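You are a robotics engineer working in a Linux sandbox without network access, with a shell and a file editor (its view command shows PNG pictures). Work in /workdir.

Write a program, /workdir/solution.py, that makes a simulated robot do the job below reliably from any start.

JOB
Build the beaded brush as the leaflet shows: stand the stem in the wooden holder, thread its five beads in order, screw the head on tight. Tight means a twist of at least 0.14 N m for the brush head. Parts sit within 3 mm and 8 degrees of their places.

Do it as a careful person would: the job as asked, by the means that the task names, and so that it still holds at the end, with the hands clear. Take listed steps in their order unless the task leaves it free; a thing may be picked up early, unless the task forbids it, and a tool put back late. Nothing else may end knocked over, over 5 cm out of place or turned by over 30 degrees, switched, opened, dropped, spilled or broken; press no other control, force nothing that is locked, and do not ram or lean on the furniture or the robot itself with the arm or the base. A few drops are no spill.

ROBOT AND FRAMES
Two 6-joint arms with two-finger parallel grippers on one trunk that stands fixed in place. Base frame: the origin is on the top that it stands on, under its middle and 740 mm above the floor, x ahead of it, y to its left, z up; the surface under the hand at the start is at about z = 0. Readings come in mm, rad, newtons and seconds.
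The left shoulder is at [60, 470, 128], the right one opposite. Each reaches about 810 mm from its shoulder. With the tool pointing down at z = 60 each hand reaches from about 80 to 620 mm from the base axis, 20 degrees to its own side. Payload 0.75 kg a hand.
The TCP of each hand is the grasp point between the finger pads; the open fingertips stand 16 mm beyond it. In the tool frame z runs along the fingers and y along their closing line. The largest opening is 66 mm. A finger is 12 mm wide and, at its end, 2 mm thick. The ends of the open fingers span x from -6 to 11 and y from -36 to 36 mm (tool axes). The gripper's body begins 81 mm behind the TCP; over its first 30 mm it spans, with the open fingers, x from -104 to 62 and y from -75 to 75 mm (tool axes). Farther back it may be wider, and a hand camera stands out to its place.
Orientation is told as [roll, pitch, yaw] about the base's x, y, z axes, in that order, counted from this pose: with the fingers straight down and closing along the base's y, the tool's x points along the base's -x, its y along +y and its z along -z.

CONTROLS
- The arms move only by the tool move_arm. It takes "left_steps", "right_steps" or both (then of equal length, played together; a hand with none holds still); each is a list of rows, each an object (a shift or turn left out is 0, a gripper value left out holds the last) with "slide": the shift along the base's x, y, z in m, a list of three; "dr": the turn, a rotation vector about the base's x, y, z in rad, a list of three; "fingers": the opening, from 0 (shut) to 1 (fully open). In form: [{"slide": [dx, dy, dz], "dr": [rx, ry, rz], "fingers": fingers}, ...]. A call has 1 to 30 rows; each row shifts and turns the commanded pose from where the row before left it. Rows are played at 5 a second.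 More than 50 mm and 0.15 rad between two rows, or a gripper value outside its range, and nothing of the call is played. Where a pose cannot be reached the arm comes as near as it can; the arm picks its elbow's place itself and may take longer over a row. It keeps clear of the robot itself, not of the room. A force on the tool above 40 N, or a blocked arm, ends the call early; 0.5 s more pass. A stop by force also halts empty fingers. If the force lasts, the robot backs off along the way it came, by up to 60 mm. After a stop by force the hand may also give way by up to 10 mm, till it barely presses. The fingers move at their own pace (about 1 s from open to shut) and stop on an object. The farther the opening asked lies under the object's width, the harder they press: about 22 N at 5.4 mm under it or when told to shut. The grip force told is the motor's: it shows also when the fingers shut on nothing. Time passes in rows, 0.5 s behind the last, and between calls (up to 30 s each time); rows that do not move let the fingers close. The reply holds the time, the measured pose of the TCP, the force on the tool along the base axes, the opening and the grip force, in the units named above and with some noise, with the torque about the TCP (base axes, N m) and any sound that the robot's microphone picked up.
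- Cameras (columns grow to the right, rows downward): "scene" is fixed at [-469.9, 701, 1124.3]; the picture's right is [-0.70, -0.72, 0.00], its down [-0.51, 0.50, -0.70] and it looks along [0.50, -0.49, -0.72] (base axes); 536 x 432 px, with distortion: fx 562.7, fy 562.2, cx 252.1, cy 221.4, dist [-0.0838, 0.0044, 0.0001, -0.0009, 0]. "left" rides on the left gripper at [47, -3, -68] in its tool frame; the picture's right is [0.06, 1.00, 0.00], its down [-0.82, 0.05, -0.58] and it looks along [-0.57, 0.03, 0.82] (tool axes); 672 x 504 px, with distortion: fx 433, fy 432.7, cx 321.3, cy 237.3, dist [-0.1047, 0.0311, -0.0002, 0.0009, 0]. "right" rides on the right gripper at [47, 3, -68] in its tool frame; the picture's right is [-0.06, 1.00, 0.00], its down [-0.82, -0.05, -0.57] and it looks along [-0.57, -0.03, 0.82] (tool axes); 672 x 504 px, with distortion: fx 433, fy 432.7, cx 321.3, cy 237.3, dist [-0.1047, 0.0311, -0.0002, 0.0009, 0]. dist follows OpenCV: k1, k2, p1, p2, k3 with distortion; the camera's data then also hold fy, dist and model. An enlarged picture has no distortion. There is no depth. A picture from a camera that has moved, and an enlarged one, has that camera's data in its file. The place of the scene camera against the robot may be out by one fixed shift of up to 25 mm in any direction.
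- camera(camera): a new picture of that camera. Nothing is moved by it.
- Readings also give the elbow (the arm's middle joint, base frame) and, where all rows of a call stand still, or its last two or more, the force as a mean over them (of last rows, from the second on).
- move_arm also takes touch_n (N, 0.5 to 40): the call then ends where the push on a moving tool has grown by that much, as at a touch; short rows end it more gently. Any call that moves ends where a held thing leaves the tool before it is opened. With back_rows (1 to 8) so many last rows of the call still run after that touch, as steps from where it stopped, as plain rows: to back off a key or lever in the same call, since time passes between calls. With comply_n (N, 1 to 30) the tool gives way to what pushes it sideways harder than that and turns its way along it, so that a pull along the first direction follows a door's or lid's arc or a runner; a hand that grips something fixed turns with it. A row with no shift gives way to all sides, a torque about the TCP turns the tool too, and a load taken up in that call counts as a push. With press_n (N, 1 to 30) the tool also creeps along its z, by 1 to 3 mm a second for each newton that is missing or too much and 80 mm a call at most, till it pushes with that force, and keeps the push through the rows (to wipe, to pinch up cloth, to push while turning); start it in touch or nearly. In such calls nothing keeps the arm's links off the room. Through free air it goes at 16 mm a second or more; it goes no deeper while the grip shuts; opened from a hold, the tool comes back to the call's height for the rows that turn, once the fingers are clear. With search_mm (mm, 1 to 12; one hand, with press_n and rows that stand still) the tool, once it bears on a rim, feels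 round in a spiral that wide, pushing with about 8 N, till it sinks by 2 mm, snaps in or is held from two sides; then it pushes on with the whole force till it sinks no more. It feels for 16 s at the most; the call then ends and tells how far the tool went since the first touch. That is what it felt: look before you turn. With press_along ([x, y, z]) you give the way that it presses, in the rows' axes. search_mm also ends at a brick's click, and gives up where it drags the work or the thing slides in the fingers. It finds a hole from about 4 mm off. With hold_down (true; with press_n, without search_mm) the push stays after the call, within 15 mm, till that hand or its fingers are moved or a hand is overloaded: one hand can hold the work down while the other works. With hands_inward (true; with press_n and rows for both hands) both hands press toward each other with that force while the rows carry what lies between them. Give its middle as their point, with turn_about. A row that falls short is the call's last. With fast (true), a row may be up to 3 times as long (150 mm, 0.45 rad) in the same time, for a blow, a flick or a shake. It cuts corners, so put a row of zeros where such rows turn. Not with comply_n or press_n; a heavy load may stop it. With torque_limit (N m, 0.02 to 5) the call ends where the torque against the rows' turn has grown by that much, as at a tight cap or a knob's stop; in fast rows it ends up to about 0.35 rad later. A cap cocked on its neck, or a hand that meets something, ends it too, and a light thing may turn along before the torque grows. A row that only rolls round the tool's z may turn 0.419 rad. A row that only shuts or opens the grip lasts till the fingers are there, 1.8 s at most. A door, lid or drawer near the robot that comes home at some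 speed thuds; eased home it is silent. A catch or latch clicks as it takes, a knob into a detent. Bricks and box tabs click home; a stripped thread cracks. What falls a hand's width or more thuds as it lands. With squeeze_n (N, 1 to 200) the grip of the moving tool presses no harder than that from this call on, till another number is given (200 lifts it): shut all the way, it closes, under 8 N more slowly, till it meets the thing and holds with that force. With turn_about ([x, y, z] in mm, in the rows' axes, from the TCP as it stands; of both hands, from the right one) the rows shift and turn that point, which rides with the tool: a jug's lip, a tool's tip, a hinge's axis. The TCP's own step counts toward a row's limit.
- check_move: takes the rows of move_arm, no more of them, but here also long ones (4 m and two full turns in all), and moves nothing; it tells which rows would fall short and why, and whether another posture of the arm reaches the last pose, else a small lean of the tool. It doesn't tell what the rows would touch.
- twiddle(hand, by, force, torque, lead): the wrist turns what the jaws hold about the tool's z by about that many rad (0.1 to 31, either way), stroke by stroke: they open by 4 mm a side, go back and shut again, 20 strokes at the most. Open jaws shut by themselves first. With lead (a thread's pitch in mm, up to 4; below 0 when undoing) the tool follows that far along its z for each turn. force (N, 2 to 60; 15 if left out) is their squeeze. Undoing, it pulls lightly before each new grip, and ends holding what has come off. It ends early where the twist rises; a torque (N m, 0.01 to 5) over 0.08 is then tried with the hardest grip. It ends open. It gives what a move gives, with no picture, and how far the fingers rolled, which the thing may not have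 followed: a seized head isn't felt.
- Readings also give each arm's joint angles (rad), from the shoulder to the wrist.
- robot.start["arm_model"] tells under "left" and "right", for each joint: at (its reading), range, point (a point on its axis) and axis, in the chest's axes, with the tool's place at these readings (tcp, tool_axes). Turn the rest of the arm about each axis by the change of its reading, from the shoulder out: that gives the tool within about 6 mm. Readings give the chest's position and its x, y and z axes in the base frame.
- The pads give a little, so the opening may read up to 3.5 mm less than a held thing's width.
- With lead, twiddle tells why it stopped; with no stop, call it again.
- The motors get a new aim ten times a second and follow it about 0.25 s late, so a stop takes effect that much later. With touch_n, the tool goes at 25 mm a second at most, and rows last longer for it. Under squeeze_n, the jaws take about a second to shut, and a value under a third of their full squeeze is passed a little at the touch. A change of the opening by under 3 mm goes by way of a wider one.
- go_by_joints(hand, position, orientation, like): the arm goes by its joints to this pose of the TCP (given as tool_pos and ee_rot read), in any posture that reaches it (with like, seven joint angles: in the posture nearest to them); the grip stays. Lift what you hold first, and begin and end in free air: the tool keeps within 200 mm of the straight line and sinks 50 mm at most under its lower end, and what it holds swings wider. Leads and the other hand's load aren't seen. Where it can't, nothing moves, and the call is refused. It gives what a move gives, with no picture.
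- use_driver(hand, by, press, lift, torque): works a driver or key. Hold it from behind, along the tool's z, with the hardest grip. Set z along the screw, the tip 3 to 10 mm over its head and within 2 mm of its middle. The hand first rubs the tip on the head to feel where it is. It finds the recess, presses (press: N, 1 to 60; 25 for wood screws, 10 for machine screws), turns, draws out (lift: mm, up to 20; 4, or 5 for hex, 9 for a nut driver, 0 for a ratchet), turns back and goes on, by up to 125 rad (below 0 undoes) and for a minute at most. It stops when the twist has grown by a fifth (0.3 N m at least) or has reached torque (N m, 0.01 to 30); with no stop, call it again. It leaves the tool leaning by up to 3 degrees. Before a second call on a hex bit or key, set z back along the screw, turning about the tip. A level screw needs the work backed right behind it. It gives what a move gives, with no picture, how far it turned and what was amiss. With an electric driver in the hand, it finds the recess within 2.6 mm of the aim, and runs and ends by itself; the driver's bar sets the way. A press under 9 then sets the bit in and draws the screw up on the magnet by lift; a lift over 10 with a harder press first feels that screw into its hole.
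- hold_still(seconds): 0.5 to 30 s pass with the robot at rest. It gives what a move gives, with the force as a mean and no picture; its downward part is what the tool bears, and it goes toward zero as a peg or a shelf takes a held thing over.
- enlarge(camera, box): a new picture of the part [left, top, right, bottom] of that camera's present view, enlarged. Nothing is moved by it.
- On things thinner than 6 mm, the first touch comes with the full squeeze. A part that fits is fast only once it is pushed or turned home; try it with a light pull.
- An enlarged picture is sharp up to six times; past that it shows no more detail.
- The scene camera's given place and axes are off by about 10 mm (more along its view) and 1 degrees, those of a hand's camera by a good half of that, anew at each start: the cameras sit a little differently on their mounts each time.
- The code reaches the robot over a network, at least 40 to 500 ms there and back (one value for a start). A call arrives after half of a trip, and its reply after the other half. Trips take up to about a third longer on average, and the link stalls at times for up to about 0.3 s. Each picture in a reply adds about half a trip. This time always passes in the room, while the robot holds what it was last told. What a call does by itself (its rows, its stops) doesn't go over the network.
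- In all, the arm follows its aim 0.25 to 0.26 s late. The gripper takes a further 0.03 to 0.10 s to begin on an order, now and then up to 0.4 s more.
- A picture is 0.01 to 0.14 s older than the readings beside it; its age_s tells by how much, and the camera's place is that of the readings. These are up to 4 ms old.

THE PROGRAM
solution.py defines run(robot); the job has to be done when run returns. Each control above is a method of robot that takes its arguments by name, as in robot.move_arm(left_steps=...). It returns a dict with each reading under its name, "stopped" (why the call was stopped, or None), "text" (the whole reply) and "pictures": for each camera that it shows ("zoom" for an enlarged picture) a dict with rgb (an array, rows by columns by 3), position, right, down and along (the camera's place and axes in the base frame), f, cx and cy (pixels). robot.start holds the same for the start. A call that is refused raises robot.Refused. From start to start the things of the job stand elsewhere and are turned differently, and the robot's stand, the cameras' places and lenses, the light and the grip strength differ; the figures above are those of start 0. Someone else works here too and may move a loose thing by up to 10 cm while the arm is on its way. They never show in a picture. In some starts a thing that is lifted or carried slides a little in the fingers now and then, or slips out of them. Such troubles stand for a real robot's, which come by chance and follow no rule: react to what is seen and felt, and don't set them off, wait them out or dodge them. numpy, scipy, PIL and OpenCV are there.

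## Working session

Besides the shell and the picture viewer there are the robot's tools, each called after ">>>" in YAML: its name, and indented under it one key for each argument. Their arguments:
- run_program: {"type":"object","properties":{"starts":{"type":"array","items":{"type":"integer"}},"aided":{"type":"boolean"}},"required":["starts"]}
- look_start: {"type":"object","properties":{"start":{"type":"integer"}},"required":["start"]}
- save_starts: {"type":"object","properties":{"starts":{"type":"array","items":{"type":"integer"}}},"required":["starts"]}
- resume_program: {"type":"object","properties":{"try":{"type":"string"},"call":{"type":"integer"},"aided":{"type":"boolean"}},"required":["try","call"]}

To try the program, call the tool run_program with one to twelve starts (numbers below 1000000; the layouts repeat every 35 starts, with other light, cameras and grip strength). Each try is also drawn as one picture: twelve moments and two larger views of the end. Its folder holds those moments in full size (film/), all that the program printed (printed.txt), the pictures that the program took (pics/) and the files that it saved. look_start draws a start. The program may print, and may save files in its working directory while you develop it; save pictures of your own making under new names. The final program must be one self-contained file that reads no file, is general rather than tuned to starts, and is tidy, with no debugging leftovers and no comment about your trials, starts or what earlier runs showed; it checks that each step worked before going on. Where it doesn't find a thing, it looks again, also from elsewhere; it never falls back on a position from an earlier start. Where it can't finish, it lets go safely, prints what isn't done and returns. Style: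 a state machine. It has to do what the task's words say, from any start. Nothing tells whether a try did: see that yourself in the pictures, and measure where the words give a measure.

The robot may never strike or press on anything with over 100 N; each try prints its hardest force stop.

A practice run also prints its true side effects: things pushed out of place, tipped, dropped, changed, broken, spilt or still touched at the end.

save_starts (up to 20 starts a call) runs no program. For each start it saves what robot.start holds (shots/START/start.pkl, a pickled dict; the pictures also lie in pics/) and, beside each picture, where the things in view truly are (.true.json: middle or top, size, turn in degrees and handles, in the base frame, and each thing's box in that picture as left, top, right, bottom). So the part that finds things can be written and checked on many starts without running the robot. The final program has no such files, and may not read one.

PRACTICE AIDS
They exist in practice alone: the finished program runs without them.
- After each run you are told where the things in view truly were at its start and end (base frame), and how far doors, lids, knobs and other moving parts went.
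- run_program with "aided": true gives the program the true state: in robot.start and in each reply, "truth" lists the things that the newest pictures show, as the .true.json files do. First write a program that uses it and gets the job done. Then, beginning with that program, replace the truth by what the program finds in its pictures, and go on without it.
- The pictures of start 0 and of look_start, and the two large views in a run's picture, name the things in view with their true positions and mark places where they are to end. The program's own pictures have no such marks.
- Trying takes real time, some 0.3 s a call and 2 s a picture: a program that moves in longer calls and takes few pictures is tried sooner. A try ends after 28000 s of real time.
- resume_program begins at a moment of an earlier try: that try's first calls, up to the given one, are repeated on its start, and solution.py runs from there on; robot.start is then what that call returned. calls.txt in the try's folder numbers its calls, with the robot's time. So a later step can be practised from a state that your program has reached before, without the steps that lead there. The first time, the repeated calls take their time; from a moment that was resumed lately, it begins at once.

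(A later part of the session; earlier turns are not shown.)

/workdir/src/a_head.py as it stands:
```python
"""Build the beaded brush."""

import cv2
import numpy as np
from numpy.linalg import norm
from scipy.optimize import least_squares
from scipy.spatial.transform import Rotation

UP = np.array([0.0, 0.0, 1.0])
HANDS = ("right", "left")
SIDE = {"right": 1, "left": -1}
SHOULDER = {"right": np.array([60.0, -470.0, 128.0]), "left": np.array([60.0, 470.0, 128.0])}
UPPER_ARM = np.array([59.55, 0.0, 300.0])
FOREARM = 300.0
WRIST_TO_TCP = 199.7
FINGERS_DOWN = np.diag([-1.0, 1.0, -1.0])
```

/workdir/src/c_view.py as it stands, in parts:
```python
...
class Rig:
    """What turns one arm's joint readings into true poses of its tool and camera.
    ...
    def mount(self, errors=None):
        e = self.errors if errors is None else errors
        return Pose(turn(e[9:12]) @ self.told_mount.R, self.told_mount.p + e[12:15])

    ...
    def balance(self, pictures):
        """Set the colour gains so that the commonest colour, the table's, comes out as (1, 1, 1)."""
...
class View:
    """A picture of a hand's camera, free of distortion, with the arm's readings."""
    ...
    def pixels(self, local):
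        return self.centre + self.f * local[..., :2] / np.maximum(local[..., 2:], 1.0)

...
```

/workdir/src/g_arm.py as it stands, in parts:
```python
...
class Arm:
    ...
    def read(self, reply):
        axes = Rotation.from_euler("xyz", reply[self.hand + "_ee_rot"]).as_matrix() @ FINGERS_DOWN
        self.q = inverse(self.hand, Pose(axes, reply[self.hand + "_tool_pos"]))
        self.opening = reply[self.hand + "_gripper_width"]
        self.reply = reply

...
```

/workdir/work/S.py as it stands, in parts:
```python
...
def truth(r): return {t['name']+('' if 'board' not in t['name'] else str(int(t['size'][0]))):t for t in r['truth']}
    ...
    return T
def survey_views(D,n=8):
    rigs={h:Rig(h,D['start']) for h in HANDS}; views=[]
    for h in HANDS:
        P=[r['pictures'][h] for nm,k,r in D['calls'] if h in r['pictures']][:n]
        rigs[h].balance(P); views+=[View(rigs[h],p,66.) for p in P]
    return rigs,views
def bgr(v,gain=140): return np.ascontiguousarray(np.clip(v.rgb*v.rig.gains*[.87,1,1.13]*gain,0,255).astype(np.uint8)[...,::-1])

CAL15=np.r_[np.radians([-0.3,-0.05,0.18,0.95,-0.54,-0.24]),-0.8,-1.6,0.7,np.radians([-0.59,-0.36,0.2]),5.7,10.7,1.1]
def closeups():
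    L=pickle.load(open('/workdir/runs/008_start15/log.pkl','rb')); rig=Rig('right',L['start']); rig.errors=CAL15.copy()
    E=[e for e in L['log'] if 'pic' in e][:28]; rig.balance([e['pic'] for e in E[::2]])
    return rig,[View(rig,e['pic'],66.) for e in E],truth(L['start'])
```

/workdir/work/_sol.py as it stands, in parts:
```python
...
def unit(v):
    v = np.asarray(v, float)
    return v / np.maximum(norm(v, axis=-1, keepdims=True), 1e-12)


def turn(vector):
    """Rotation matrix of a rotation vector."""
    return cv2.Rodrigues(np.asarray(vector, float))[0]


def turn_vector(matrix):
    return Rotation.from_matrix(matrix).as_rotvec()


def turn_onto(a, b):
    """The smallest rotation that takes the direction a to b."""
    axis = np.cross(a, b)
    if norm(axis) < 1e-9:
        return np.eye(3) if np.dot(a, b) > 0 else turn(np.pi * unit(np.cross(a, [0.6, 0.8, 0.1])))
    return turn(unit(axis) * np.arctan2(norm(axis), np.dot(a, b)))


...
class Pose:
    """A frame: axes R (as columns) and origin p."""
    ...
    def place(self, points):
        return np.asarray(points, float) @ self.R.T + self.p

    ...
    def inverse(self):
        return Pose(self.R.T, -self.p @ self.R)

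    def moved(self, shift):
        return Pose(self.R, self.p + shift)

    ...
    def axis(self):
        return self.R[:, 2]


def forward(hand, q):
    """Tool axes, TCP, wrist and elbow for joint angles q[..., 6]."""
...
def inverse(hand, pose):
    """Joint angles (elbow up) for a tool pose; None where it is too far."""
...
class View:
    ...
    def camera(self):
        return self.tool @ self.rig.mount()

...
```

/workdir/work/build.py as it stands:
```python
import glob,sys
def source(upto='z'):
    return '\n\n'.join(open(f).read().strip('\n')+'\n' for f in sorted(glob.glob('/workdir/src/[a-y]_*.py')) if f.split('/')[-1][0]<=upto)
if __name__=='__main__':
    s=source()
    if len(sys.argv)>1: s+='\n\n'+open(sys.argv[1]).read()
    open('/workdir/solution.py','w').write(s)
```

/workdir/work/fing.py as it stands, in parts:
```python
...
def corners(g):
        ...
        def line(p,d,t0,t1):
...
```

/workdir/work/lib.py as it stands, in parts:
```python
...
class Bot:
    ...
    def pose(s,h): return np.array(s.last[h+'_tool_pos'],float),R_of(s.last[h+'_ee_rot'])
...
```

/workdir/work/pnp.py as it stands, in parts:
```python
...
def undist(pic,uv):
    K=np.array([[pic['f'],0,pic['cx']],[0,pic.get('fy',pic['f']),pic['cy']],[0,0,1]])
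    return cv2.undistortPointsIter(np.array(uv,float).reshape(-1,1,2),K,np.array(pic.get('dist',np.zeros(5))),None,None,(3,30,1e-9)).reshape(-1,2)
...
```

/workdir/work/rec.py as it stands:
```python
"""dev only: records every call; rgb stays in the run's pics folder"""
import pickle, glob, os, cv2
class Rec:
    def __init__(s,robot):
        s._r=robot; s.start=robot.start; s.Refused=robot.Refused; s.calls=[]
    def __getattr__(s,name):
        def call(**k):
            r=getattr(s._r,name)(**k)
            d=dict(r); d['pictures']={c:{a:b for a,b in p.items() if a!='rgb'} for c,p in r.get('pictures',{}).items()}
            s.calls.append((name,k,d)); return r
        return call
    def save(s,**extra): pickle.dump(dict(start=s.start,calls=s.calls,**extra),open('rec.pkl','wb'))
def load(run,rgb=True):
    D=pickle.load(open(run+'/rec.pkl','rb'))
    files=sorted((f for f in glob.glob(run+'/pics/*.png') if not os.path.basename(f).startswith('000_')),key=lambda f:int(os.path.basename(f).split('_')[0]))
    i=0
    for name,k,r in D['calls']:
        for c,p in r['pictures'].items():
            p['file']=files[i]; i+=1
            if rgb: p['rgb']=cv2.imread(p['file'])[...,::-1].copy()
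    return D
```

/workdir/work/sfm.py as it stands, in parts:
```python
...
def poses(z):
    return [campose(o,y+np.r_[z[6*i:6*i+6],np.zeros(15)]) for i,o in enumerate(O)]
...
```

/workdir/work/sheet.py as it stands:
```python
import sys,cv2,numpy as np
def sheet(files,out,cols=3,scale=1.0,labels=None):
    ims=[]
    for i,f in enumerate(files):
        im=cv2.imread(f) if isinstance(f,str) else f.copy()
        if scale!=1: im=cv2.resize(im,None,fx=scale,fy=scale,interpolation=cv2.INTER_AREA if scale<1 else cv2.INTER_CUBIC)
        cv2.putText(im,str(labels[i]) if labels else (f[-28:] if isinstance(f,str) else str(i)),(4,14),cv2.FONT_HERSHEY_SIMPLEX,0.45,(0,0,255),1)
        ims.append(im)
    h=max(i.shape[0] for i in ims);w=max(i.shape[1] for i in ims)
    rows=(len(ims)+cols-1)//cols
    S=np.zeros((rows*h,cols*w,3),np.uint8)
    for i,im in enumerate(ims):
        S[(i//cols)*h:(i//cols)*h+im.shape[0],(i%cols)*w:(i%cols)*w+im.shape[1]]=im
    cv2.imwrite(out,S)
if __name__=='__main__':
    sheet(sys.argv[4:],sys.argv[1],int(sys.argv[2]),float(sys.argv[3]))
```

```bash
cd /workdir && cut -c1-150 runs/016_start15/printed.txt | head -60
```

```text
shut [ 1.28 -0.37  0.94] [0.1 2.5 0. ] tz 0.02 ([230.0, -50.0, 164.0], 169.0, 0) -90.0  
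roll [-2.37 -0.09  8.41] [ -6.  -13.6  -7.6] tz -0.05 ([227.0, -48.0, 171.0], 112.0, 1) -95.0  
roll [-2.06 -0.19  3.45] [0.7 4.2 5. ] tz -0.04 ([229.0, -49.0, 166.0], 54.0, 1) -95.0  
roll [ 0.96 -0.48  0.29] [ 2.5 11.1 13. ] tz -0.05 ([232.0, -50.0, 163.0], -4.0, 1) -95.0  
shut [0.38 1.83 3.53] [2.2 7.6 0.7] tz 0.00 ([230.0, -48.0, 163.0], -3.0, 1) -94.0  
roll [-1.68 -3.5   3.42] [-1.  -3.6 -0.2] tz -0.03 ([229.0, -53.0, 163.0], -59.0, 1) -94.0  
roll [-2.66  0.51  2.96] [ -4.9 -10.7   0. ] tz -0.07 ([228.0, -49.0, 163.0], -117.0, 1) -94.0  
roll [-0.04  1.41  3.15] [ -5.4 -10.5  -0.5] tz -0.06 ([230.0, -48.0, 163.0], -174.0, 1) -94.0  
shut [-0.43  1.13  3.04] [-2.2 -6.   0.7] tz -0.03 ([230.0, -48.0, 164.0], -174.0, 1) -94.0  
roll [-0.76 -1.3   3.34] [-0.3 -1.9 -0.6] tz -0.04 ([230.0, -51.0, 164.0], 129.0, 1) -95.0  
roll [-2.66 -1.19  3.44] [ -6.6 -11.2  -0.5] tz -0.01 ([227.0, -52.0, 164.0], 72.0, 1) -94.0  
roll [-0.25  0.81  2.05] [-2.9 -6.4 -0.4] tz -0.04 ([229.0, -49.0, 162.0], 13.0, 1) -95.0  
shut [-0.64 -0.28  0.42] [ 5.5 14.2  2.1] tz -0.02 ([230.0, -50.0, 162.0], 13.0, 0) -94.0  
roll [-2.16 -0.49  5.84] [ -4.7 -10.   -8.5] tz -0.06 ([228.0, -51.0, 168.0], -44.0, 1) -95.0  
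roll [-2.96 -0.29  3.04] [-4.4 -6.9 -2.3] tz -0.05 ([227.0, -51.0, 165.0], -101.0, 1) -94.0  
roll [-0.44 -0.58  2.67] [-3.8 -5.7 -2.3] tz -0.06 ([229.0, -50.0, 165.0], -159.0, 0) -94.0  
shut [-0.63  0.12 -0.48] [ 4.7 11.2 -0.6] tz -0.01 ([230.0, -49.0, 162.0], -158.0, 0) -94.0  
roll [-2.68 -1.1   4.6 ] [-2.8 -7.5 -7.4] tz -0.08 ([228.0, -51.0, 167.0], 145.0, 1) -95.0  
roll [-3.16 -0.89  1.26] [-0.1  3.6  4.6] tz -0.05 ([227.0, -51.0, 164.0], 88.0, 1) -94.0  
roll [-0.95 -0.69 -0.72] [-6.2 -8.1 -1.2] tz -0.03 ([228.0, -50.0, 162.0], 31.0, 1) -94.0  
shut [-0.43 -1.37  0.93] [ 0.2  4.8 -0.1] tz -0.00 ([230.0, -51.0, 162.0], 31.0, 0) -94.0  
roll [-2.26 -0.29  5.93] [ -6.2 -14.1  -6.8] tz -0.04 ([228.0, -50.0, 167.0], -26.0, 1) -95.0  
roll [-3.56  0.21  4.14] [-4.3 -2.4  1.5] tz -0.04 ([227.0, -50.0, 165.0], -84.0, 1) -94.0  
roll [ 0.66 -0.08  2.07] [-3.8 -5.9 -0.8] tz -0.07 ([230.0, -50.0, 163.0], -142.0, 0) -95.0  
shut [-0.23  0.02  0.92] [ 1.9  4.6 -0.6] tz 0.01 ([230.0, -49.0, 162.0], -141.0, 0) -94.0  
roll [-0.55  0.31  3.57] [0.  1.2 0. ] tz 0.01 ([230.0, -50.0, 164.0], 179.0, 0) -94.0 stopped in row 8 (right hand): the torqu 
['time_s: 268.1', 'right_tool_pos: [230.7, -49.5, 183.5]', 'right_force: [0.0, 1.2, 0.0]', 'right_ft_torque: [0.08, 0.03, -0.01]', 'right_gripper_widt
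fine 0.015 [-0.34  0.22  3.48] [-0.4  0.  -0.6] tz -0.03 ([230.0, -50.0, 164.0], 178.0, 0) -95.0  
fine 0.026 [-0.44  0.31  3.47] [ 0.3  0.7 -0.7] tz -0.17 ([230.0, -50.0, 164.0], 176.0, 0) -96.0  
fine 0.030 [-0.55  0.31  3.47] [1.5 2.4 1.8] tz -0.18 ([230.0, -50.0, 164.0], 174.0, 0) -96.0  
fine 0.036 [-0.95  0.31  3.45] [1.8 4.8 3.2] tz -0.16 ([229.0, -50.0, 164.0], 173.0, 0) -97.0  
fine 0.018 [-0.75  0.31  3.46] [-1.9 -3.7 -3.5] tz -0.23 ([230.0, -50.0, 164.0], 171.0, 0) -97.0  
fine 0.036 [-1.36  0.21  3.45] [1.5 2.3 3.4] tz -0.19 ([229.0, -50.0, 164.0], 170.0, 0) -97.0  
fine 0.027 [-1.25  0.11  3.35] [3.  5.8 3.9] tz -0.24 ([229.0, -50.0, 164.0], 168.0, 0) -97.0  
fine 0.035 [-1.56  0.2   3.24] [1.  2.1 2.3] tz -0.23 ([229.0, -50.0, 164.0], 166.0, 0) -97.0  
fine 0.025 [-1.66  0.21  3.25] [2.  5.9 4.6] tz -0.24 ([229.0, -50.0, 164.0], 165.0, 0) -97.0  
fine 0.032 [-1.66  0.1   3.05] [ 4.8 12.   8.9] tz -0.25 ([229.0, -50.0, 164.0], 163.0, 0) -97.0  
fine 0.030 [-1.86 -0.2   3.04] [ -4.2 -10.9  -8.7] tz -0.26 ([229.0, -50.0, 164.0], 161.0, 0) -97.0  
fine 0.020 [-1.76 -0.1   2.93] [4.4 9.2 7.2] tz -0.34 ([229.0, -50.0, 164.0], 160.0, 0) -98.0  
fine 0.028 [-1.46  0.3   2.85] [3.1 9.5 6.7] tz -0.37 ([229.0, -50.0, 163.0], 160.0, 0) -99.0  
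fine 0.042 [-1.36 -0.5   2.83] [-1.4 -3.6 -3.3] tz -0.30 ([229.0, -51.0, 163.0], 160.0, 1) -98.0  
fine 0.019 [-1.26 -0.2   2.73] [2.2 5.9 4.1] tz -0.33 ([229.0, -51.0, 163.0], 160.0, 0) -98.0  
fine 0.033 [-1.36 -0.11  2.72] [-1.3 -3.3 -1.9] tz -0.40 ([229.0, -51.0, 163.0], 160.0, 0) -98.0  
fine 0.027 [-1.66  0.1   2.83] [-0.3 -3.5 -4.5] tz -0.45 ([229.0, -51.0, 163.0], 159.0, 1) -99.0  
fine 0.026 [-1.57 -0.4   2.92] [2.2 5.1 3.7] tz -0.45 ([229.0, -51.0, 163.0], 159.0, 1) -99.0  
fine 0.026 [-1.46 -0.1   2.83] [2.4 5.4 3.8] tz -0.46 ([229.0, -51.0, 163.0], 159.0, 1) -100.0  
fine 0.034 [-1.26  0.59  2.73] [3.7 6.7 6.5] tz -0.58 ([229.0, -51.0, 163.0], 158.0, 0) -100.0  
fine 0.028 [-1.57 -0.21  2.72] [-1.5 -8.1 -6.8] tz -0.58 ([229.0, -52.0, 163.0], 158.0, 1) -101.0  
fine 0.032 [-1.77 -0.11  2.82] [1.2 0.3 0.6] tz -0.60 ([229.0, -52.0, 163.0], 158.0, 1) -101.0  
fine 0.032 [-1.77  0.19  2.72] [2.1 4.2 3. ] tz -0.53 ([229.0, -52.0, 163.0], 158.0, 1) -100.0  
fine 0.027 [-1.67  0.19  2.71] [1.2 1.  1.1] tz -0.55 ([229.0, -51.0, 163.0], 158.0, 1) -100.0  
fine 0.037 [-1.77  0.09  2.81] [-2.5 -8.3 -5.9] tz -0.49 ([229.0, -51.0, 163.0], 159.0, 1) -100.0  
fine 0.037 [-1.87  0.19  2.9 ] [-0.5 -2.3 -2.1] tz -0.44 ([229.0, -51.0, 163.0], 159.0, 1) -99.0  
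fine 0.032 [-2.17  0.49  2.91] [-2.5 -5.9 -5.1] tz -0.35 ([228.0, -51.0, 163.0], 160.0, 1) -99.0  
fine 0.027 [-2.07  0.39  3.02] [2.4 5.6 3.7] tz -0.33 ([228.0, -51.0, 163.0], 160.0, 1) -98.0  
fine 0.032 [-2.07  0.29  3.01] [0.7 1.  0.9] tz -0.39 ([228.0, -51.0, 163.0], 160.0, 1) -98.0  
fine 0.026 [-2.07  0.28  3.  ] [0.3 1.9 0.6] tz -0.38 ([228.0, -50.0, 163.0], 160.0, 1) -99.0  
fine 0.031 [-2.17  0.28  3.  ] [ 0.4  0.  -0.7] tz -0.48 ([228.0, -50.0, 163.0], 159.0, 1) -99.0  
fine 0.026 [-2.18  0.48  2.79] [ 5.3 11.6  9.2] tz -0.49 ([228.0, -50.0, 163.0], 159.0, 1) -100.0  
fine 0.022 [-2.38 -0.62  2.99] [-1.3 -4.7 -2. ] tz -0.60 ([228.0, -51.0, 163.0], 158.0, 1) -100.0  
```

```bash
cd /workdir && python3 - <<'E'
import pickle,numpy as np
np.set_printoptions(suppress=True,precision=4)
A=np.array([[pickle.load(open(f'shots/{s}/start.pkl','rb'))[h+'_ee_rot'] for h in('left','right')] for s in range(40)]).reshape(-1,3)
print(A.min(0),A.max(0),A.mean(0))
for s in range(35):
    T={t['name']+str(int(t['size'][0])):t for t in __import__('json').load(open(f'shots/{s}/pics/000_scene.true.json'))} if False else None
E
ls shots/0 shots/0/pics; python3 - <<'E'
import json,glob
for s in range(35):
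    T={}
    for f in glob.glob(f'/workdir/shots/{s}/**/*.true.json',recursive=True):
        d=json.load(open(f)); d=d if isinstance(d,list) else d.get('things',d)
        for t in d: T[t['name']+str(int(t['size'][0]))]=t
    a,b=T.get('brush stem18'),T.get('parts board130')
    if a and b: print(s,a['yaw']-b['yaw'],end='; ')
E
```

```text
[-0.012  0.003 -0.007] [0.016 0.012 0.003] [ 0.001   0.0079 -0.0008]
shots/0:
pics
start.pkl

shots/0/pics:
000_left.json
000_left.png
000_left.true.json
000_right.json
000_right.png
000_right.true.json
000_scene.json
000_scene.png
000_scene.true.json
0 0.0; 1 0.0; 2 0.0; 3 0.0; 4 0.0; 5 0.0; 6 0.0; 7 0.0; 8 0.0; 9 0.0; 10 0.0; 11 0.0; 12 0.0; 13 0.0; 14 0.0; 15 0.0; 16 0.0; 17 0.0; 18 0.0; 19 0.0; 20 0.0; 21 0.0; 22 0.0; 23 0.0; 24 0.0; 25 0.0; 26 0.0; 27 0.0; 28 0.0; 29 0.0; 30 0.0; 31 0.0; 32 0.0; 33 0.0; 34 0.0; 
```

```bash
cd /workdir && python3 - <<'E'
p='src/a_head.py'; s=open(p).read()
s=s.replace("from scipy.spatial.transform import Rotation","from scipy.spatial import ConvexHull\nfrom scipy.spatial.transform import Rotation").replace('import cv2\n','from functools import cached_property\n\nimport cv2\n')
open(p,'w').write(s)
E
cat > src/c_shape.py <<'E'
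# --------------------------------------------------------------------------
# Shapes (mm)
# --------------------------------------------------------------------------

class Solid:
    """The convex hull of some corners."""

    def __init__(self, corners):
        self.corners = np.array(corners, float).reshape(-1, 3)

    @cached_property
    def planes(self):
        return np.unique(ConvexHull(self.corners).equations.round(4), axis=0)

    def at(self, pose):
        solid = Solid(pose.place(self.corners))
        normals = self.planes[:, :3] @ pose.R.T
        solid.planes = np.column_stack([normals, self.planes[:, 3] - normals @ pose.p])
        return solid

    def distance(self, points):
        """Distance from the surface, rather too small near edges; below 0 inside."""
        return (points @ self.planes[:, :3].T + self.planes[:, 3]).max(-1)

    def hides(self, eye, points, margin=0.0):
        """Whether the solid, grown by margin, lies between the eye and the points."""
        near = self.planes[:, :3] @ eye + self.planes[:, 3] - margin
        slope = (points - eye) @ self.planes[:, :3].T
        share = -near / np.where(abs(slope) < 1e-9, 1e-9, slope)
        return np.where(slope < 0, share, 0).max(-1) < np.where(slope >= 0, share, 1).min(-1).clip(max=1)


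def rings(profile, sides):
    """Corners [ring, side] round the z axis for rows of (radius, height)."""
    angle = (np.arange(sides) + 0.5) * 2 * np.pi / sides
    return np.array([np.column_stack([r * np.cos(angle), r * np.sin(angle), np.full(sides, z)])
                     for r, z in profile])


def box(xs, ys, zs):
    return Solid([[x, y, z] for x in xs for y in ys for z in zs])


def column(radius, low, high):
    return Solid(rings([(radius / np.cos(np.pi / 12), low), (radius / np.cos(np.pi / 12), high)], 12))


class Shape:
    """A body round its z axis, from rows of (radius, height, colour from there upwards).

    Its outline is always an edge in a picture; so are the rings named in creases,
    and all the edges of a hexagon.
    """

    def __init__(self, profile, sides=48, creases=()):
        outline = np.array([row[:2] for row in profile], float)
        grid = rings(outline, sides)
        self.corners = grid.reshape(-1, 3)
        self.radius, self.low, self.high = outline[:, 0].max(), outline[0, 1], outline[-1, 1]
        self.solid = Solid(rings(outline * [1.02, 1], min(sides, 12)))
        along, up = np.roll(grid, -1, 1) - grid, grid[1:] - grid[:-1]
        faces = unit(np.cross(along[:-1], up))
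        caps = np.broadcast_to(UP, (1, sides, 3))
        below, above = np.concatenate([-caps, faces]), np.concatenate([faces, caps])
        self.lines = [(grid[i, j], along[i, j], below[i, j], above[i, j])
                      for i in creases for j in range(sides)]
        if sides == 6:
            self.lines += [(grid[i, j], up[i, j], faces[i, j - 1], faces[i, j])
                           for i in range(len(up)) for j in range(sides)]
        self.skin = self.make_skin(profile)

    @staticmethod
    def make_skin(profile):
        """Evenly spread points on the surface, with their normals, per colour."""
        rows = [(0, profile[0][1], profile[0][2]), *profile, (0, profile[-1][1], None)]
        skin, step = {}, max(row[0] for row in profile) / 3.5
        for (r0, z0, colour), (r1, z1, _) in zip(rows, rows[1:]):
            count = int(np.hypot(r1 - r0, z1 - z0) / step + 0.7)
            for share in (np.arange(count) + 0.5) / max(count, 1):
                radius = 0.93 * (r0 + share * (r1 - r0))
                if radius > 3.5:
                    ring = rings([(radius, z0 + share * (z1 - z0))], int(6.3 * radius / step))[0]
                    normals = unit(unit(ring * [1, 1, 0]) * (z1 - z0) + UP * (r0 - r1))
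                    skin.setdefault(colour, []).append(np.stack([ring, normals], 1))
        return {colour: np.concatenate(points) for colour, points in skin.items()}

    def edges(self, eye, count):
        """Points and tangents of the edges that show from an eye (in the shape's frame)."""
        points, tangents = outline_of(self.corners, eye, count)
        if self.lines:
            step = norm(points - np.roll(points, 1, 0), axis=1).mean()
            start, run, left, right = (np.array(column) for column in zip(*self.lines))
            sight = unit(eye - start)
            shown = np.minimum((left * sight).sum(1), (right * sight).sum(1)) > 0.12
            more, directions = spread_over(start[shown], run[shown], step)
            points, tangents = np.vstack([points, more]), np.vstack([tangents, directions])
        return points, tangents


def spread_over(starts, runs, step):
    """Points about step apart on some straight lines, with the lines' directions."""
    lengths = norm(runs, axis=1)
    ends = np.cumsum(lengths)
    marks = np.arange(step / 2, lengths.sum(), step)
    i = np.searchsorted(ends, marks).clip(max=len(ends) - 1)
    return starts[i] + runs[i] * (1 - (ends[i] - marks) / lengths[i])[:, None], unit(runs[i])


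def outline_of(corners, eye, count):
    """Points and tangents of the outline of a convex body, seen from an eye."""
    local = (corners - eye) @ turn_onto(UP, unit(corners.mean(0) - eye))
    flat = 1000 * local[:, :2] / local[:, 2:].clip(1.0)
    hull = cv2.convexHull(flat.astype(np.float32), returnPoints=False).ravel()
    runs = corners[np.roll(hull, -1)] - corners[hull]
    return spread_over(corners[hull], runs, norm(runs, axis=1).sum() / count)


def bead(colour, half, sides=48):
    """A bead from the upper half of its profile."""
    return Shape([(r, -z, colour) for r, z in half[::-1] if z] + [(r, z, colour) for r, z in half], sides)


def disc(radius, height):
    return [(radius, height / 2 - 2.2), (radius - 0.6, height / 2 - 0.6), (radius - 2.2, height / 2)]


BALL = [(10.5, 0), (10.3, 2.5), (9.6, 5.0), (8.3, 7.2), (6.6, 8.5), (4.8, 9.0)]
SHAPES = {
    "teal": bead("teal", BALL),
    "white": bead("pale", disc(11, 13)),
    "pink": bead("pink", [(11.4, 5), (7.2, 10)]),
    "gold": bead("gold", disc(11, 12)),
    "purple": bead("purple", BALL),
    "orange": bead("orange", BALL),
    "black": bead("dark", disc(11, 13)),
    "stem": Shape([(10.4, -18, "brown"), (10.4, 15, "brown"), (7.6, 18, "brown")], 6, creases=(1, 2)),
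    "head": Shape([(10, -34.5, "brown"), (13, -23.5, "brown"), (13, -6.5, "dark"), (13.5, 17.5, "pale"),
                   (12.8, 25, "pale"), (9.3, 30.5, "pale"), (4, 33, "pale")], creases=(2, 3)),
    "holder": Shape([(34, -12, "brown"), (34, 9, "brown"), (33.1, 11.1, "brown"), (31, 12, "brown")]),
}
FINGER = Solid([(x, y, 16) for x in (-0.4, 10.3) for y in (0, 2)]
               + [(x, y, -45) for x in (-26, 27) for y in (3.7, 24)])
FINGERTIPS = np.array([4.95, 0.0, 16.0])


def fingers_at(opening):
    """Both fingers in the tool's frame."""
    return [FINGER.at(Pose(np.diag([1, s, 1]), [0, s * opening / 2, 0])) for s in (1, -1)]
E
git mv 2>/dev/null; mv src/c_view.py src/d_view.py
cd work && cat > t8.py <<'E'
from S import *
import fing
# overlay the finger model on mean survey pictures, mount from the corners
ims=[]
for s in(0,4,12,23):
    D=load(f'../runs/011_start{s}')
    for h in HANDS[:1 if s!=0 else 2]:
        rig=Rig(h,D['start']); P=[r['pictures'][h] for nm,k,r in D['calls'] if h in r['pictures']][:8]; rig.balance(P)
        M=dict(P[0]); M['rgb']=np.mean([p['rgb'] for p in P],0).astype(np.uint8); g=M['rgb'].max(2).astype(np.float32); g*=130/np.median(g[:120])
        c=fing.corners(g); xy=fing.undist(M,[c[0][0],c[1][0],c[0][1],c[1][1]]); Dd=np.c_[xy,np.ones(4)]@rig.told_mount.R.T; w=D['start'][h+'_gripper_width']
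        def pair(a,b):
            t=np.linalg.lstsq(np.c_[-a,b],[0,w,0],rcond=None)[0]; return (a*t[0]+b*t[1])/2
        m=(pair(Dd[0],Dd[1])+pair(Dd[2],Dd[3]))/2; rig.errors[12:]=FINGERTIPS-m-rig.told_mount.p; print(s,h,rig.errors[12:],w,pair(Dd[0],Dd[1])-pair(Dd[2],Dd[3]))
        v=View(rig,M,w); im=bgr(v,220)
        for f in fingers_at(w):
            uv=v.pixels(rig.mount().local(f.corners))
            for i,j in((0,1),(0,2),(1,3),(2,3),(0,4),(1,5),(2,6),(3,7)): cv2.line(im,tuple(int(a*16) for a in uv[i]),tuple(int(a*16) for a in uv[j]),(0,0,255),1,cv2.LINE_AA,4)
        ims.append(im)
sheet(ims,'s0.png',3,.9)
E
python3 t8.py
```

```text
0 right [ 1.09 -0.98  0.74] 65.9 [10.54  0.07 -0.09]
0 left [-7.65  2.63 10.21] 65.9 [10.43 -0.25 -0.1 ]
4 right [ 3.35 -3.61  1.91] 66.1 [10.61  0.05  0.04]
12 right [-6.68  0.93 12.09] 66.1 [10.93  0.06 -0.03]
23 right [-4.31 -2.74 -8.18] 66.0 [10.91  0.03 -0.38]
```

View /workdir/work/s0.png

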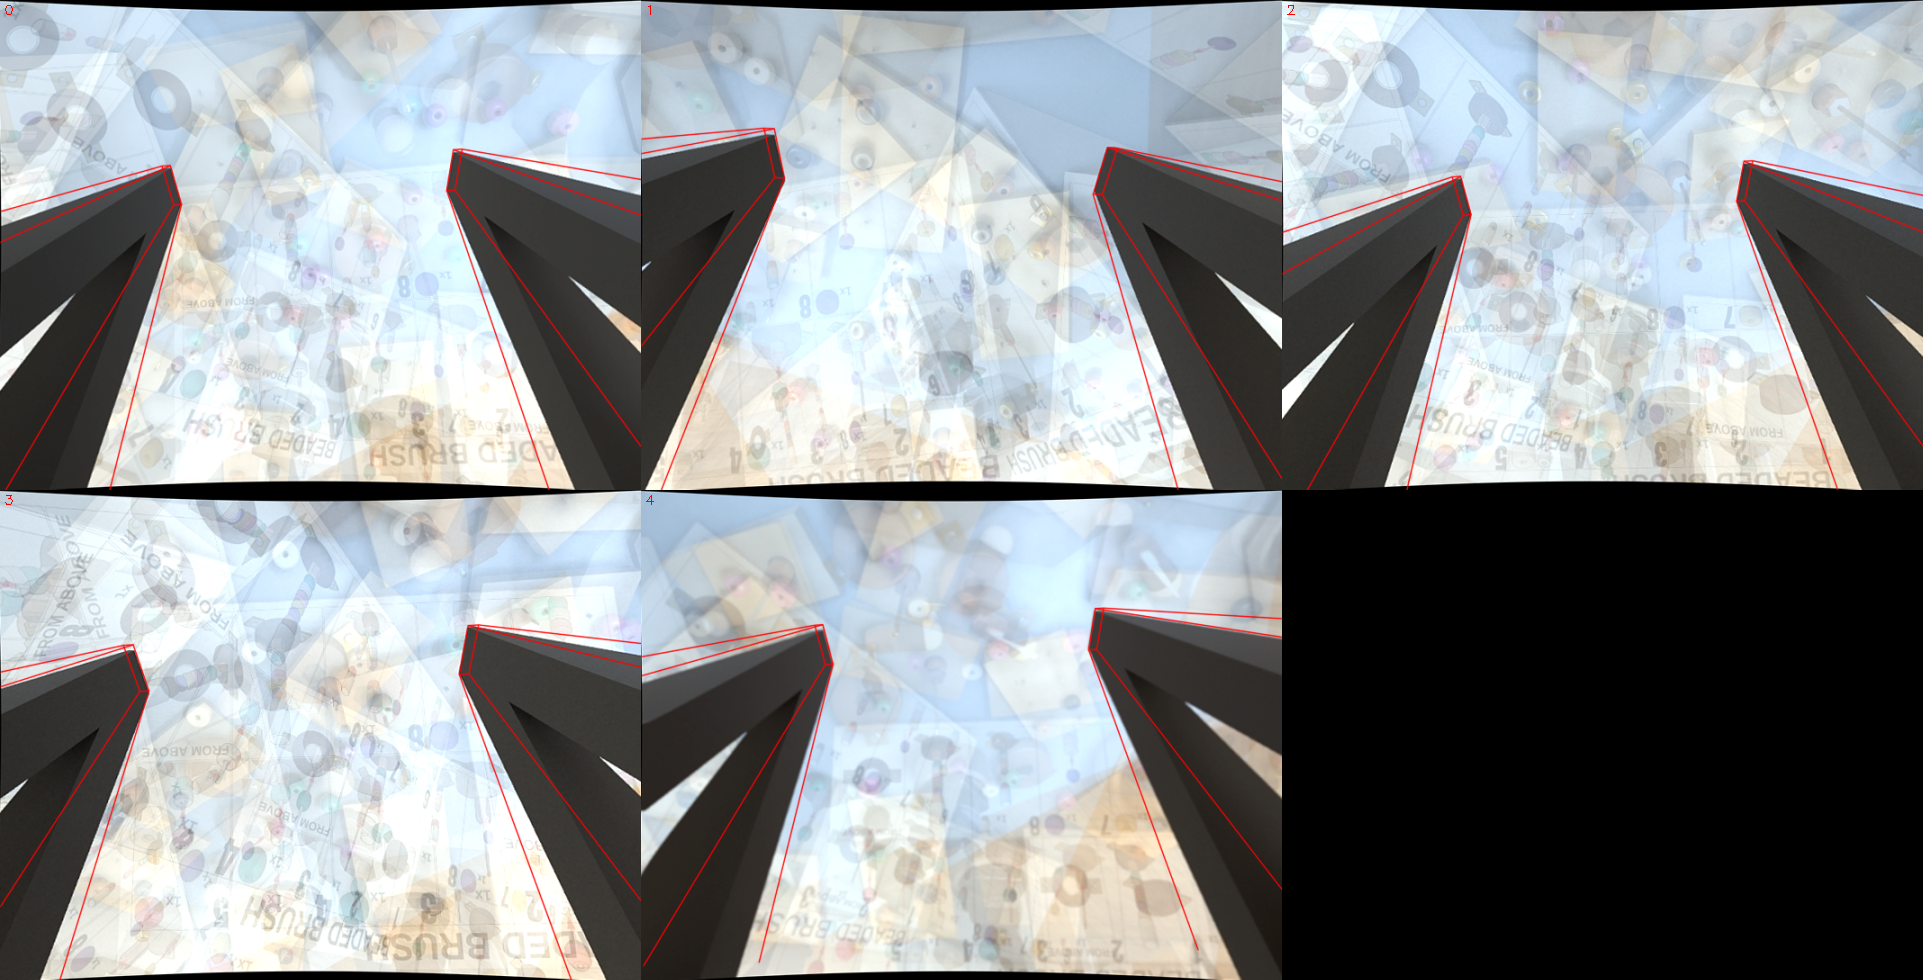

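```bash
cd /workdir && cat > src/d_view.py <<'E'
# --------------------------------------------------------------------------
# Cameras and pictures
# --------------------------------------------------------------------------

class Rig:
    """What turns one arm's joint readings into true poses of its tool and camera.

    errors: six joint offsets, the shift of the arm's base and the turn of the camera on its mount.
    fingertips: the point between the fingertips, in the camera's frame.
    """

    SPREAD = np.array([0.03] * 3 + [0.06] * 3 + [6.0] * 3 + [0.01] * 3)

    def __init__(self, hand, start):
        self.hand = hand
        self.lens = start["pictures"][hand]
        tool = Pose(np.array(start["arm_model"][hand]["tool_axes"]).T, start[hand + "_tool_pos"])
        self.told_mount = tool.inverse() @ self.told_camera(self.lens)
        self.errors = np.zeros(12)
        self.fingertips = self.told_mount.local(FINGERTIPS)
        self.gains = np.ones(3)

    @staticmethod
    def told_camera(picture):
        axes = np.column_stack([picture["right"], picture["down"], picture["along"]])
        return Pose(Rotation.from_matrix(axes).as_matrix(), picture["position"])

    def mount(self, errors=None):
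        R = turn((self.errors if errors is None else errors)[9:]) @ self.told_mount.R
        return Pose(R, FINGERTIPS - R @ self.fingertips)

    def tool(self, q):
        R, p = forward(self.hand, q + self.errors[:6])[:2]
        return Pose(R, p + self.errors[6:9])

    def joints(self, pose):
        """The readings at which the tool truly has this pose, or None."""
        q = inverse(self.hand, pose.moved(-self.errors[6:9]))
        return None if q is None else q - self.errors[:6]

    def cameras(self, q, errors):
        """Axes and places of the camera for many readings at once."""
        R, p = forward(self.hand, q + errors[:6])[:2]
        mount = self.mount(errors)
        return R @ mount.R, p + errors[6:9] + R @ mount.p

    def balance(self, views):
        """Set the colour gains so that the commonest colour, the table's, comes out as (1, 1, 1)."""
        rgb = np.concatenate([cv2.blur(view.rgb, (5, 5))[::6, ::6].reshape(-1, 3) for view in views])
        rgb = rgb[rgb.min(1) > 50].astype(float)
        chroma = np.log(rgb[:, [0, 2]] / rgb[:, 1:2])
        centre = np.median(chroma, 0)
        for radius in (0.2, 0.1, 0.06, 0.06):
            centre = np.median(chroma[norm(chroma - centre, axis=1) < radius], 0)
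        level = np.median(rgb[norm(chroma - centre, axis=1) < 0.06, 1])
        self.gains = 1 / (level * np.exp([centre[0], 0, centre[1]]))


def ramp(x, zero, one):
    return np.clip((x - zero) / (one - zero), 0, 1)


# Warmth, green tint and brightness, from red, green and blue.
OPPONENTS = np.array([[1, 0, -1], [-0.5, 1, -0.5], [0.3, 0.5, 0.2]], np.float32)

# How well a pixel fits a colour, from the logarithms of these three against the table's.
COLOURS = {
    "teal": lambda w, t, b: ramp(t, 0.1, 0.25) * ramp(w, -0.05, -0.2),
    "purple": lambda w, t, b: ramp(t, -0.12, -0.28) * ramp(w + 0.2 * t, 0.15, 0.05),
    "pink": lambda w, t, b: ramp(t, -0.12, -0.25) * ramp(w + 0.2 * t, 0.1, 0.25) * ramp(b, -1.6, -1.2),
    "gold": lambda w, t, b: ramp(t - 0.165 * w, -0.02, 0.02) * ramp(w, 0.45, 0.75),
    "orange": lambda w, t, b: ramp(w, 1.05, 1.3) * ramp(t - 0.17 * w, 0, -0.04) * ramp(t, 0.03, 0.08),
    "wood": lambda w, t, b: ramp(w, 0.4, 0.55) * ramp(abs(t - 0.11 * w), 0.07, 0.04) * ramp(b, -1.1, -0.8),
    "brown": lambda w, t, b: ramp(w, 0.3, 0.55) * ramp(t - 0.04 * w, 0.01, -0.02) * ramp(t, -0.2, -0.12),
    "pale": lambda w, t, b: (ramp(w + 0.25 * b.clip(0, 0.5), 0.14, 0.24) * ramp(w, 0.62, 0.5)
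                             * ramp(abs(t), 0.1, 0.06) * ramp(b, -0.7, -0.3)),
    "dark": lambda w, t, b: ramp(b, -0.25, -0.6) * ramp(w, 0.05, 0.15) * ramp(w, 0.7, 0.5),
    "table": lambda w, t, b: ramp(abs(w), 0.17, 0.1) * ramp(abs(t), 0.09, 0.05) * ramp(b, -1.2, -0.9),
}


def sample(image, uv):
    """Bilinear values of an image at the pixels uv[..., 2]; 0 outside."""
    flat = np.asarray(uv, np.float32).reshape(-1, 2)
    flat = np.clip(np.pad(flat, ((0, 256 - len(flat) % 256), (0, 0))), -9, 9999).reshape(-1, 256, 2)
    values = cv2.remap(image, flat, None, cv2.INTER_LINEAR).reshape((-1,) + image.shape[2:])
    return values[:uv.size // 2].reshape(uv.shape[:-1] + image.shape[2:])


class View:
    """A picture of a hand's camera, free of distortion, with the arm's readings."""

    MARGIN = 20

    def __init__(self, rig, picture, opening):
        self.rig, self.opening = rig, opening
        self.q = inverse(rig.hand, rig.told_camera(picture) @ rig.told_mount.inverse())
        self.f = picture["f"]
        self.centre = np.array([picture["cx"], picture["cy"]], float)
        self.rgb = np.asarray(picture["rgb"], np.uint8)
        self.frame = np.ones(self.rgb.shape[:2], np.float32)
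        if "dist" in picture:
            lens = np.array([[self.f, 0, self.centre[0]], [0, picture["fy"], self.centre[1]], [0, 0, 1]])
            self.centre += self.MARGIN
            ideal = np.array([[self.f, 0, self.centre[0]], [0, self.f, self.centre[1]], [0, 0, 1]])
            size = tuple(n + 2 * self.MARGIN for n in self.rgb.shape[1::-1])
            maps = cv2.initUndistortRectifyMap(lens, np.array(picture["dist"], float), None, ideal, size,
                                               cv2.CV_32FC1)
            self.rgb = cv2.remap(self.rgb, *maps, cv2.INTER_CUBIC, borderMode=cv2.BORDER_REPLICATE)
            self.frame = cv2.remap(self.frame, *maps, cv2.INTER_NEAREST)
        self.frame = cv2.erode(self.frame, np.ones((7, 7)), borderValue=0)
        self.maps = {}
        self.place()

    def place(self):
        """Take the poses of the tool and the camera from the rig as it is now."""
        self.tool = self.rig.tool(self.q)
        self.camera = self.tool @ self.rig.mount()
        self.fingers = [finger.at(self.tool) for finger in fingers_at(self.opening)]

    @cached_property
    def image(self):
        return cv2.GaussianBlur(self.rgb.astype(np.float32), (0, 0), 0.8) * self.rig.gains.astype(np.float32)

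    @cached_property
    def colours(self):
        colours = cv2.transform(np.log(self.image + 0.04), OPPONENTS)
        coarse = colours[::8, ::8].reshape(-1, 3)
        table = coarse[COLOURS["table"](*coarse.T) > 0.5]
        if len(table) > 200:
            colours[..., 2] -= np.clip(np.median(table[:, 2]), -0.4, 0.4)
        return colours

    def likeness(self, colour):
        if colour not in self.maps:
            self.maps[colour] = COLOURS[colour](*cv2.split(self.colours)).astype(np.float32) * self.frame
        return self.maps[colour]

    def project(self, points):
        local = self.camera.local(points)
        return self.centre + self.f * local[..., :2] / np.maximum(local[..., 2:], 1.0)

    def rays(self, uv):
        xy = (np.asarray(uv, float) - self.centre) / self.f
        return unit(np.concatenate([xy, np.ones(xy.shape[:-1] + (1,))], -1)) @ self.camera.R.T

    def on_level(self, uv, z):
        """Where the rays through these pixels meet the height z."""
        eye, rays = self.camera.p, self.rays(uv)
        return eye + rays * ((z - eye[2]) / np.minimum(rays[..., 2:], -0.02))

    def scale(self, points):
        """Pixels per mm at some points."""
        return self.f / np.maximum(self.camera.local(points)[..., 2], 1.0)

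    def sees(self, points, blockers=()):
        """Which points lie in the picture, and neither behind a finger nor behind a blocker."""
        seen = sample(self.frame, self.project(points)) > 0.99
        for solid in [*self.fingers, *blockers]:
            if seen.any():
                seen[seen] = ~solid.hides(self.camera.p, points[seen], 0.6)
        return seen

    def across(self, points, tangents):
        """The pixels of some edge points, and the directions across the edges there."""
        uv = self.project(points)
        return uv, unit(self.project(points + 0.01 * tangents) - uv)[..., ::-1] * [1, -1]

    def contrast(self, points, tangents, width):
        """How clearly (0 to 1) the colours differ on the two sides of some edge points."""
        uv, normals = self.across(points, tangents)
        step = sample(self.colours, uv + width * normals) - sample(self.colours, uv - width * normals)
        step = norm(step * [1.2, 2.0, 1.0], axis=-1)
        return step / (step + 0.25)

    def find_edges(self, uv, normals, reach):
        """How far along the normals the clearest edge lies, within reach pixels, and how clear it is."""
        offsets = np.arange(-np.ceil(reach) - 1, np.ceil(reach) + 1.1, 0.5)
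        lines = uv[:, None] + offsets[:, None] * normals[:, None]
        aside = normals[:, None, ::-1] * [1.5, -1.5]
        profile = sum(sample(self.image, lines + k * aside) for k in (-1, 0, 1)) / 3
        slope = norm((profile[:, 2:] - profile[:, :-2]) @ OPPONENTS.T * [1.2, 2.0, 1.0], axis=-1)
        slope /= profile.mean((1, 2))[:, None] + 0.15
        offsets, rows = offsets[1:-1], np.arange(len(uv))
        peak = (slope[:, 1:-1] >= slope[:, :-2]) & (slope[:, 1:-1] > slope[:, 2:])
        best = (peak * slope[:, 1:-1] * np.exp(-0.7 * (offsets[1:-1] / reach) ** 2)).argmax(1) + 1
        before, top, after = (slope[rows, best + k] for k in (-1, 0, 1))
        fine = np.clip(0.25 * (after - before) / np.maximum(2 * top - before - after, 1e-6), -0.25, 0.25)
        return offsets[best] + fine, top / (top + 0.03) * peak[rows, best - 1]
E
cat > src/e_fit.py <<'E'
# --------------------------------------------------------------------------
# Fitting shapes to pictures
# --------------------------------------------------------------------------

def shown_edges(view, shape, pose, blockers=(), above=-np.inf, count=80):
    """The edge points of a shape that a view shows, with their tangents, in the base frame."""
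    points, tangents = shape.edges(pose.local(view.camera.p), count)
    points, tangents = pose.place(points), tangents @ pose.R.T
    seen = view.sees(points, blockers) & (points[:, 2] > above)
    return points[seen], tangents[seen]


def grid(*axes):
    """All points of a grid, from (reach, step) for each axis."""
    marks = [np.arange(-int(reach / step), int(reach / step) + 1) * step for reach, step in axes]
    return np.stack(np.meshgrid(*marks, indexing="ij"), -1).reshape(-1, len(axes))


def best_by_edges(views, shape, poses, shifts, width=0.4, **limits):
    """Of these poses, each with each shift, the one whose edges show best; and its score."""
    best = poses[0], 0.0
    for pose in poses:
        total, count = np.zeros(len(shifts)), 12
        for view in views:
            points, tangents = shown_edges(view, shape, pose, count=48, **limits)
            if len(points):
                reach = max(1.3, width * view.scale(pose.p))
                total += view.contrast(points + shifts[:, None], tangents, reach).sum(1)
                count += len(points)
        if total.max() / count > best[1]:
            best = pose.moved(shifts[total.argmax()]), total.max() / count
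    return best


def refine(views, shape, pose, spread, reaches=(1.2, 0.8, 0.5, 0.35), **limits):
    """Move a pose till the shape's edges lie on those in the views.

    spread says how far it may be expected to go: three shifts and three turns in the base frame.
    Returns the pose and the share of its edges that were found.
    """
    first, weights, share = pose, 1 / np.square(np.maximum(spread, 1e-6)), 0.0
    for reach in reaches:
        rows, gaps, clear, noise = [], [], [], []
        for view in views:
            points, tangents = shown_edges(view, shape, pose, **limits)
            if len(points) < 5:
                continue
            uv, normals = view.across(points, tangents)
            scale = view.scale(points)
            offsets, clearness = view.find_edges(uv, normals, max(2.0, reach * scale.mean()))
            depthwise = -(normals * (uv - view.centre)).sum(1) / view.f
            across = np.column_stack([normals, depthwise]) @ view.camera.R.T
            rows.append(np.hstack([across, np.cross(points - pose.p, across)]))
            gaps.append(offsets / scale)
            clear.append(clearness)
            noise.append(np.hypot(0.6 / scale, 0.25 * reach))
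        if not rows:
            return pose, 0.0
        rows, gaps, clear, noise = (np.concatenate(x) for x in (rows, gaps, clear, noise))
        gone, step = np.r_[pose.p - first.p, turn_vector(pose.R @ first.R.T)], np.zeros(6)
        for tolerance in (4.0, 2.5, 1.5, 1.5):
            trust = clear / (1 + ((gaps - rows @ step) / (tolerance * noise)) ** 2) ** 2
            weighted = rows.T * (0.2 * trust / noise ** 2)
            step = np.linalg.solve(weighted @ rows + np.diag(weights), weighted @ gaps - weights * gone)
        pose, share = Pose(turn(step[3:]) @ pose.R, pose.p + step[:3]), trust.mean()
    return pose, share
E
python3 - <<'E'
p='/workdir/work/S.py'; s=open(p).read()
s=s[:s.index("def survey_views")]+'''def survey_views(D,n=8):
    rigs={h:Rig(h,D['start']) for h in HANDS}; views=[]
    for h in HANDS:
        V=[View(rigs[h],r['pictures'][h],D['start'][h+'_gripper_width']) for nm,k,r in D['calls'] if h in r['pictures']][:n]
        rigs[h].balance(V); views+=V
    return rigs,views
def bgr(v,gain=140): return np.ascontiguousarray(np.clip(v.rgb*v.rig.gains*[.87,1,1.13]*gain,0,255).astype(np.uint8)[...,::-1])
def cal15(rig):
    rig.errors=np.r_[np.radians([-0.3,-0.05,0.18,0.95,-0.54,-0.24]),-0.8,-1.6,0.7,np.radians([-0.59,-0.36,0.2])]
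    rig.fingertips=Pose(rig.mount().R,rig.told_mount.p+[5.7,10.7,1.1]).local(FINGERTIPS)
def closeups():
    L=pickle.load(open('/workdir/runs/008_start15/log.pkl','rb')); rig=Rig('right',L['start']); cal15(rig)
    V=[View(rig,e['pic'],66.) for e in [e for e in L['log'] if 'pic' in e][:28]]; rig.balance(V[::2])
    return rig,V,truth(L['start'])
def dots(im,v,P,col=(0,0,255),r=1):
    for u in v.project(np.atleast_2d(P)):
        if abs(u).max()<2000: cv2.circle(im,(int(round(u[0]*16)),int(round(u[1]*16))),int(r*16),col,-1,cv2.LINE_AA,4)
    return im
def overlay(v,shape,pose,im=None,col=(0,0,255),r=1,**k):
    return dots(bgr(v) if im is None else im,v,shown_edges(v,shape,pose,**k)[0],col,r)
def crop(im,v,p,mm,size=300):
    u=v.project(np.array(p,float)); k=size/(mm*v.scale(np.array(p,float))); M=np.array([[k,0,size/2-k*u[0]],[0,k,size/2-k*u[1]]]); return cv2.warpAffine(im,M,(size,size),flags=cv2.INTER_CUBIC)
'''
open(p,'w').write(s)
E
cd work && cat > t9.py <<'E'
from S import *
rig,V,T=closeups(); ims=[]
for n,idx,c in(('white',(1,3),None),('pink',(5,7),None),('gold',(9,11),None),('teal',(13,15),None),('head',(17,19),'brush head')):
    t=T[c or n+' bead']; pose=Pose(np.eye(3),np.r_[t['centre'][:2],np.mean(t['foot_top_z'])]); vs=[V[i] for i in idx]
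    pose,sh=refine(vs,SHAPES[n],pose,[3,3,3,.001,.001,.001]); print(n,pose.p,sh)
    for v in vs:
        p1,s1=refine([v],SHAPES[n],pose,[9,9,9,.001,.001,.001]); d=p1.p-pose.p; r=unit(pose.p-v.camera.p); print('   single: along %.2f of %.0f'%(d@r,norm(pose.p-v.camera.p)),d-r*(d@r),round(s1,2))
        ims.append(crop(overlay(v,SHAPES[n],p1,r=.8),v,pose.p,30 if n!='head' else 80,400))
sheet(ims,'s0.png',5,1)
E
python3 t9.py
```

```text
white [313.62  -0.21   7.4 ] 0.5210489033849491
   single: along 0.39 of 154 [-0.17  0.27 -0.03] 0.67
   single: along -0.50 of 234 [ 0.03 -0.02  0.  ] 0.84
pink [99.98 -8.13 10.59] 0.4325413348137392
   single: along 0.41 of 155 [0.02 0.02 0.02] 0.51
   single: along 1.80 of 140 [-0.06 -0.06 -0.01] 0.48
gold [121.5   40.94   6.86] 0.567827247502975
   single: along 0.24 of 155 [0.02 0.01 0.  ] 0.65
   single: along 1.77 of 141 [-0.08  0.03  0.  ] 0.51
teal [107.5   87.93   9.7 ] 0.3413716583378313
   single: along 0.06 of 155 [ 0.2   0.05 -0.  ] 0.54
   single: along -1.06 of 260 [-0.17 -0.01  0.01] 0.73
head [ 174.44 -223.96   35.06] 0.4439881637771696
   single: along -0.06 of 174 [0.02 0.02 0.  ] 0.46
   single: along 0.76 of 173 [-0.03 -0.06 -0.03] 0.44
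```

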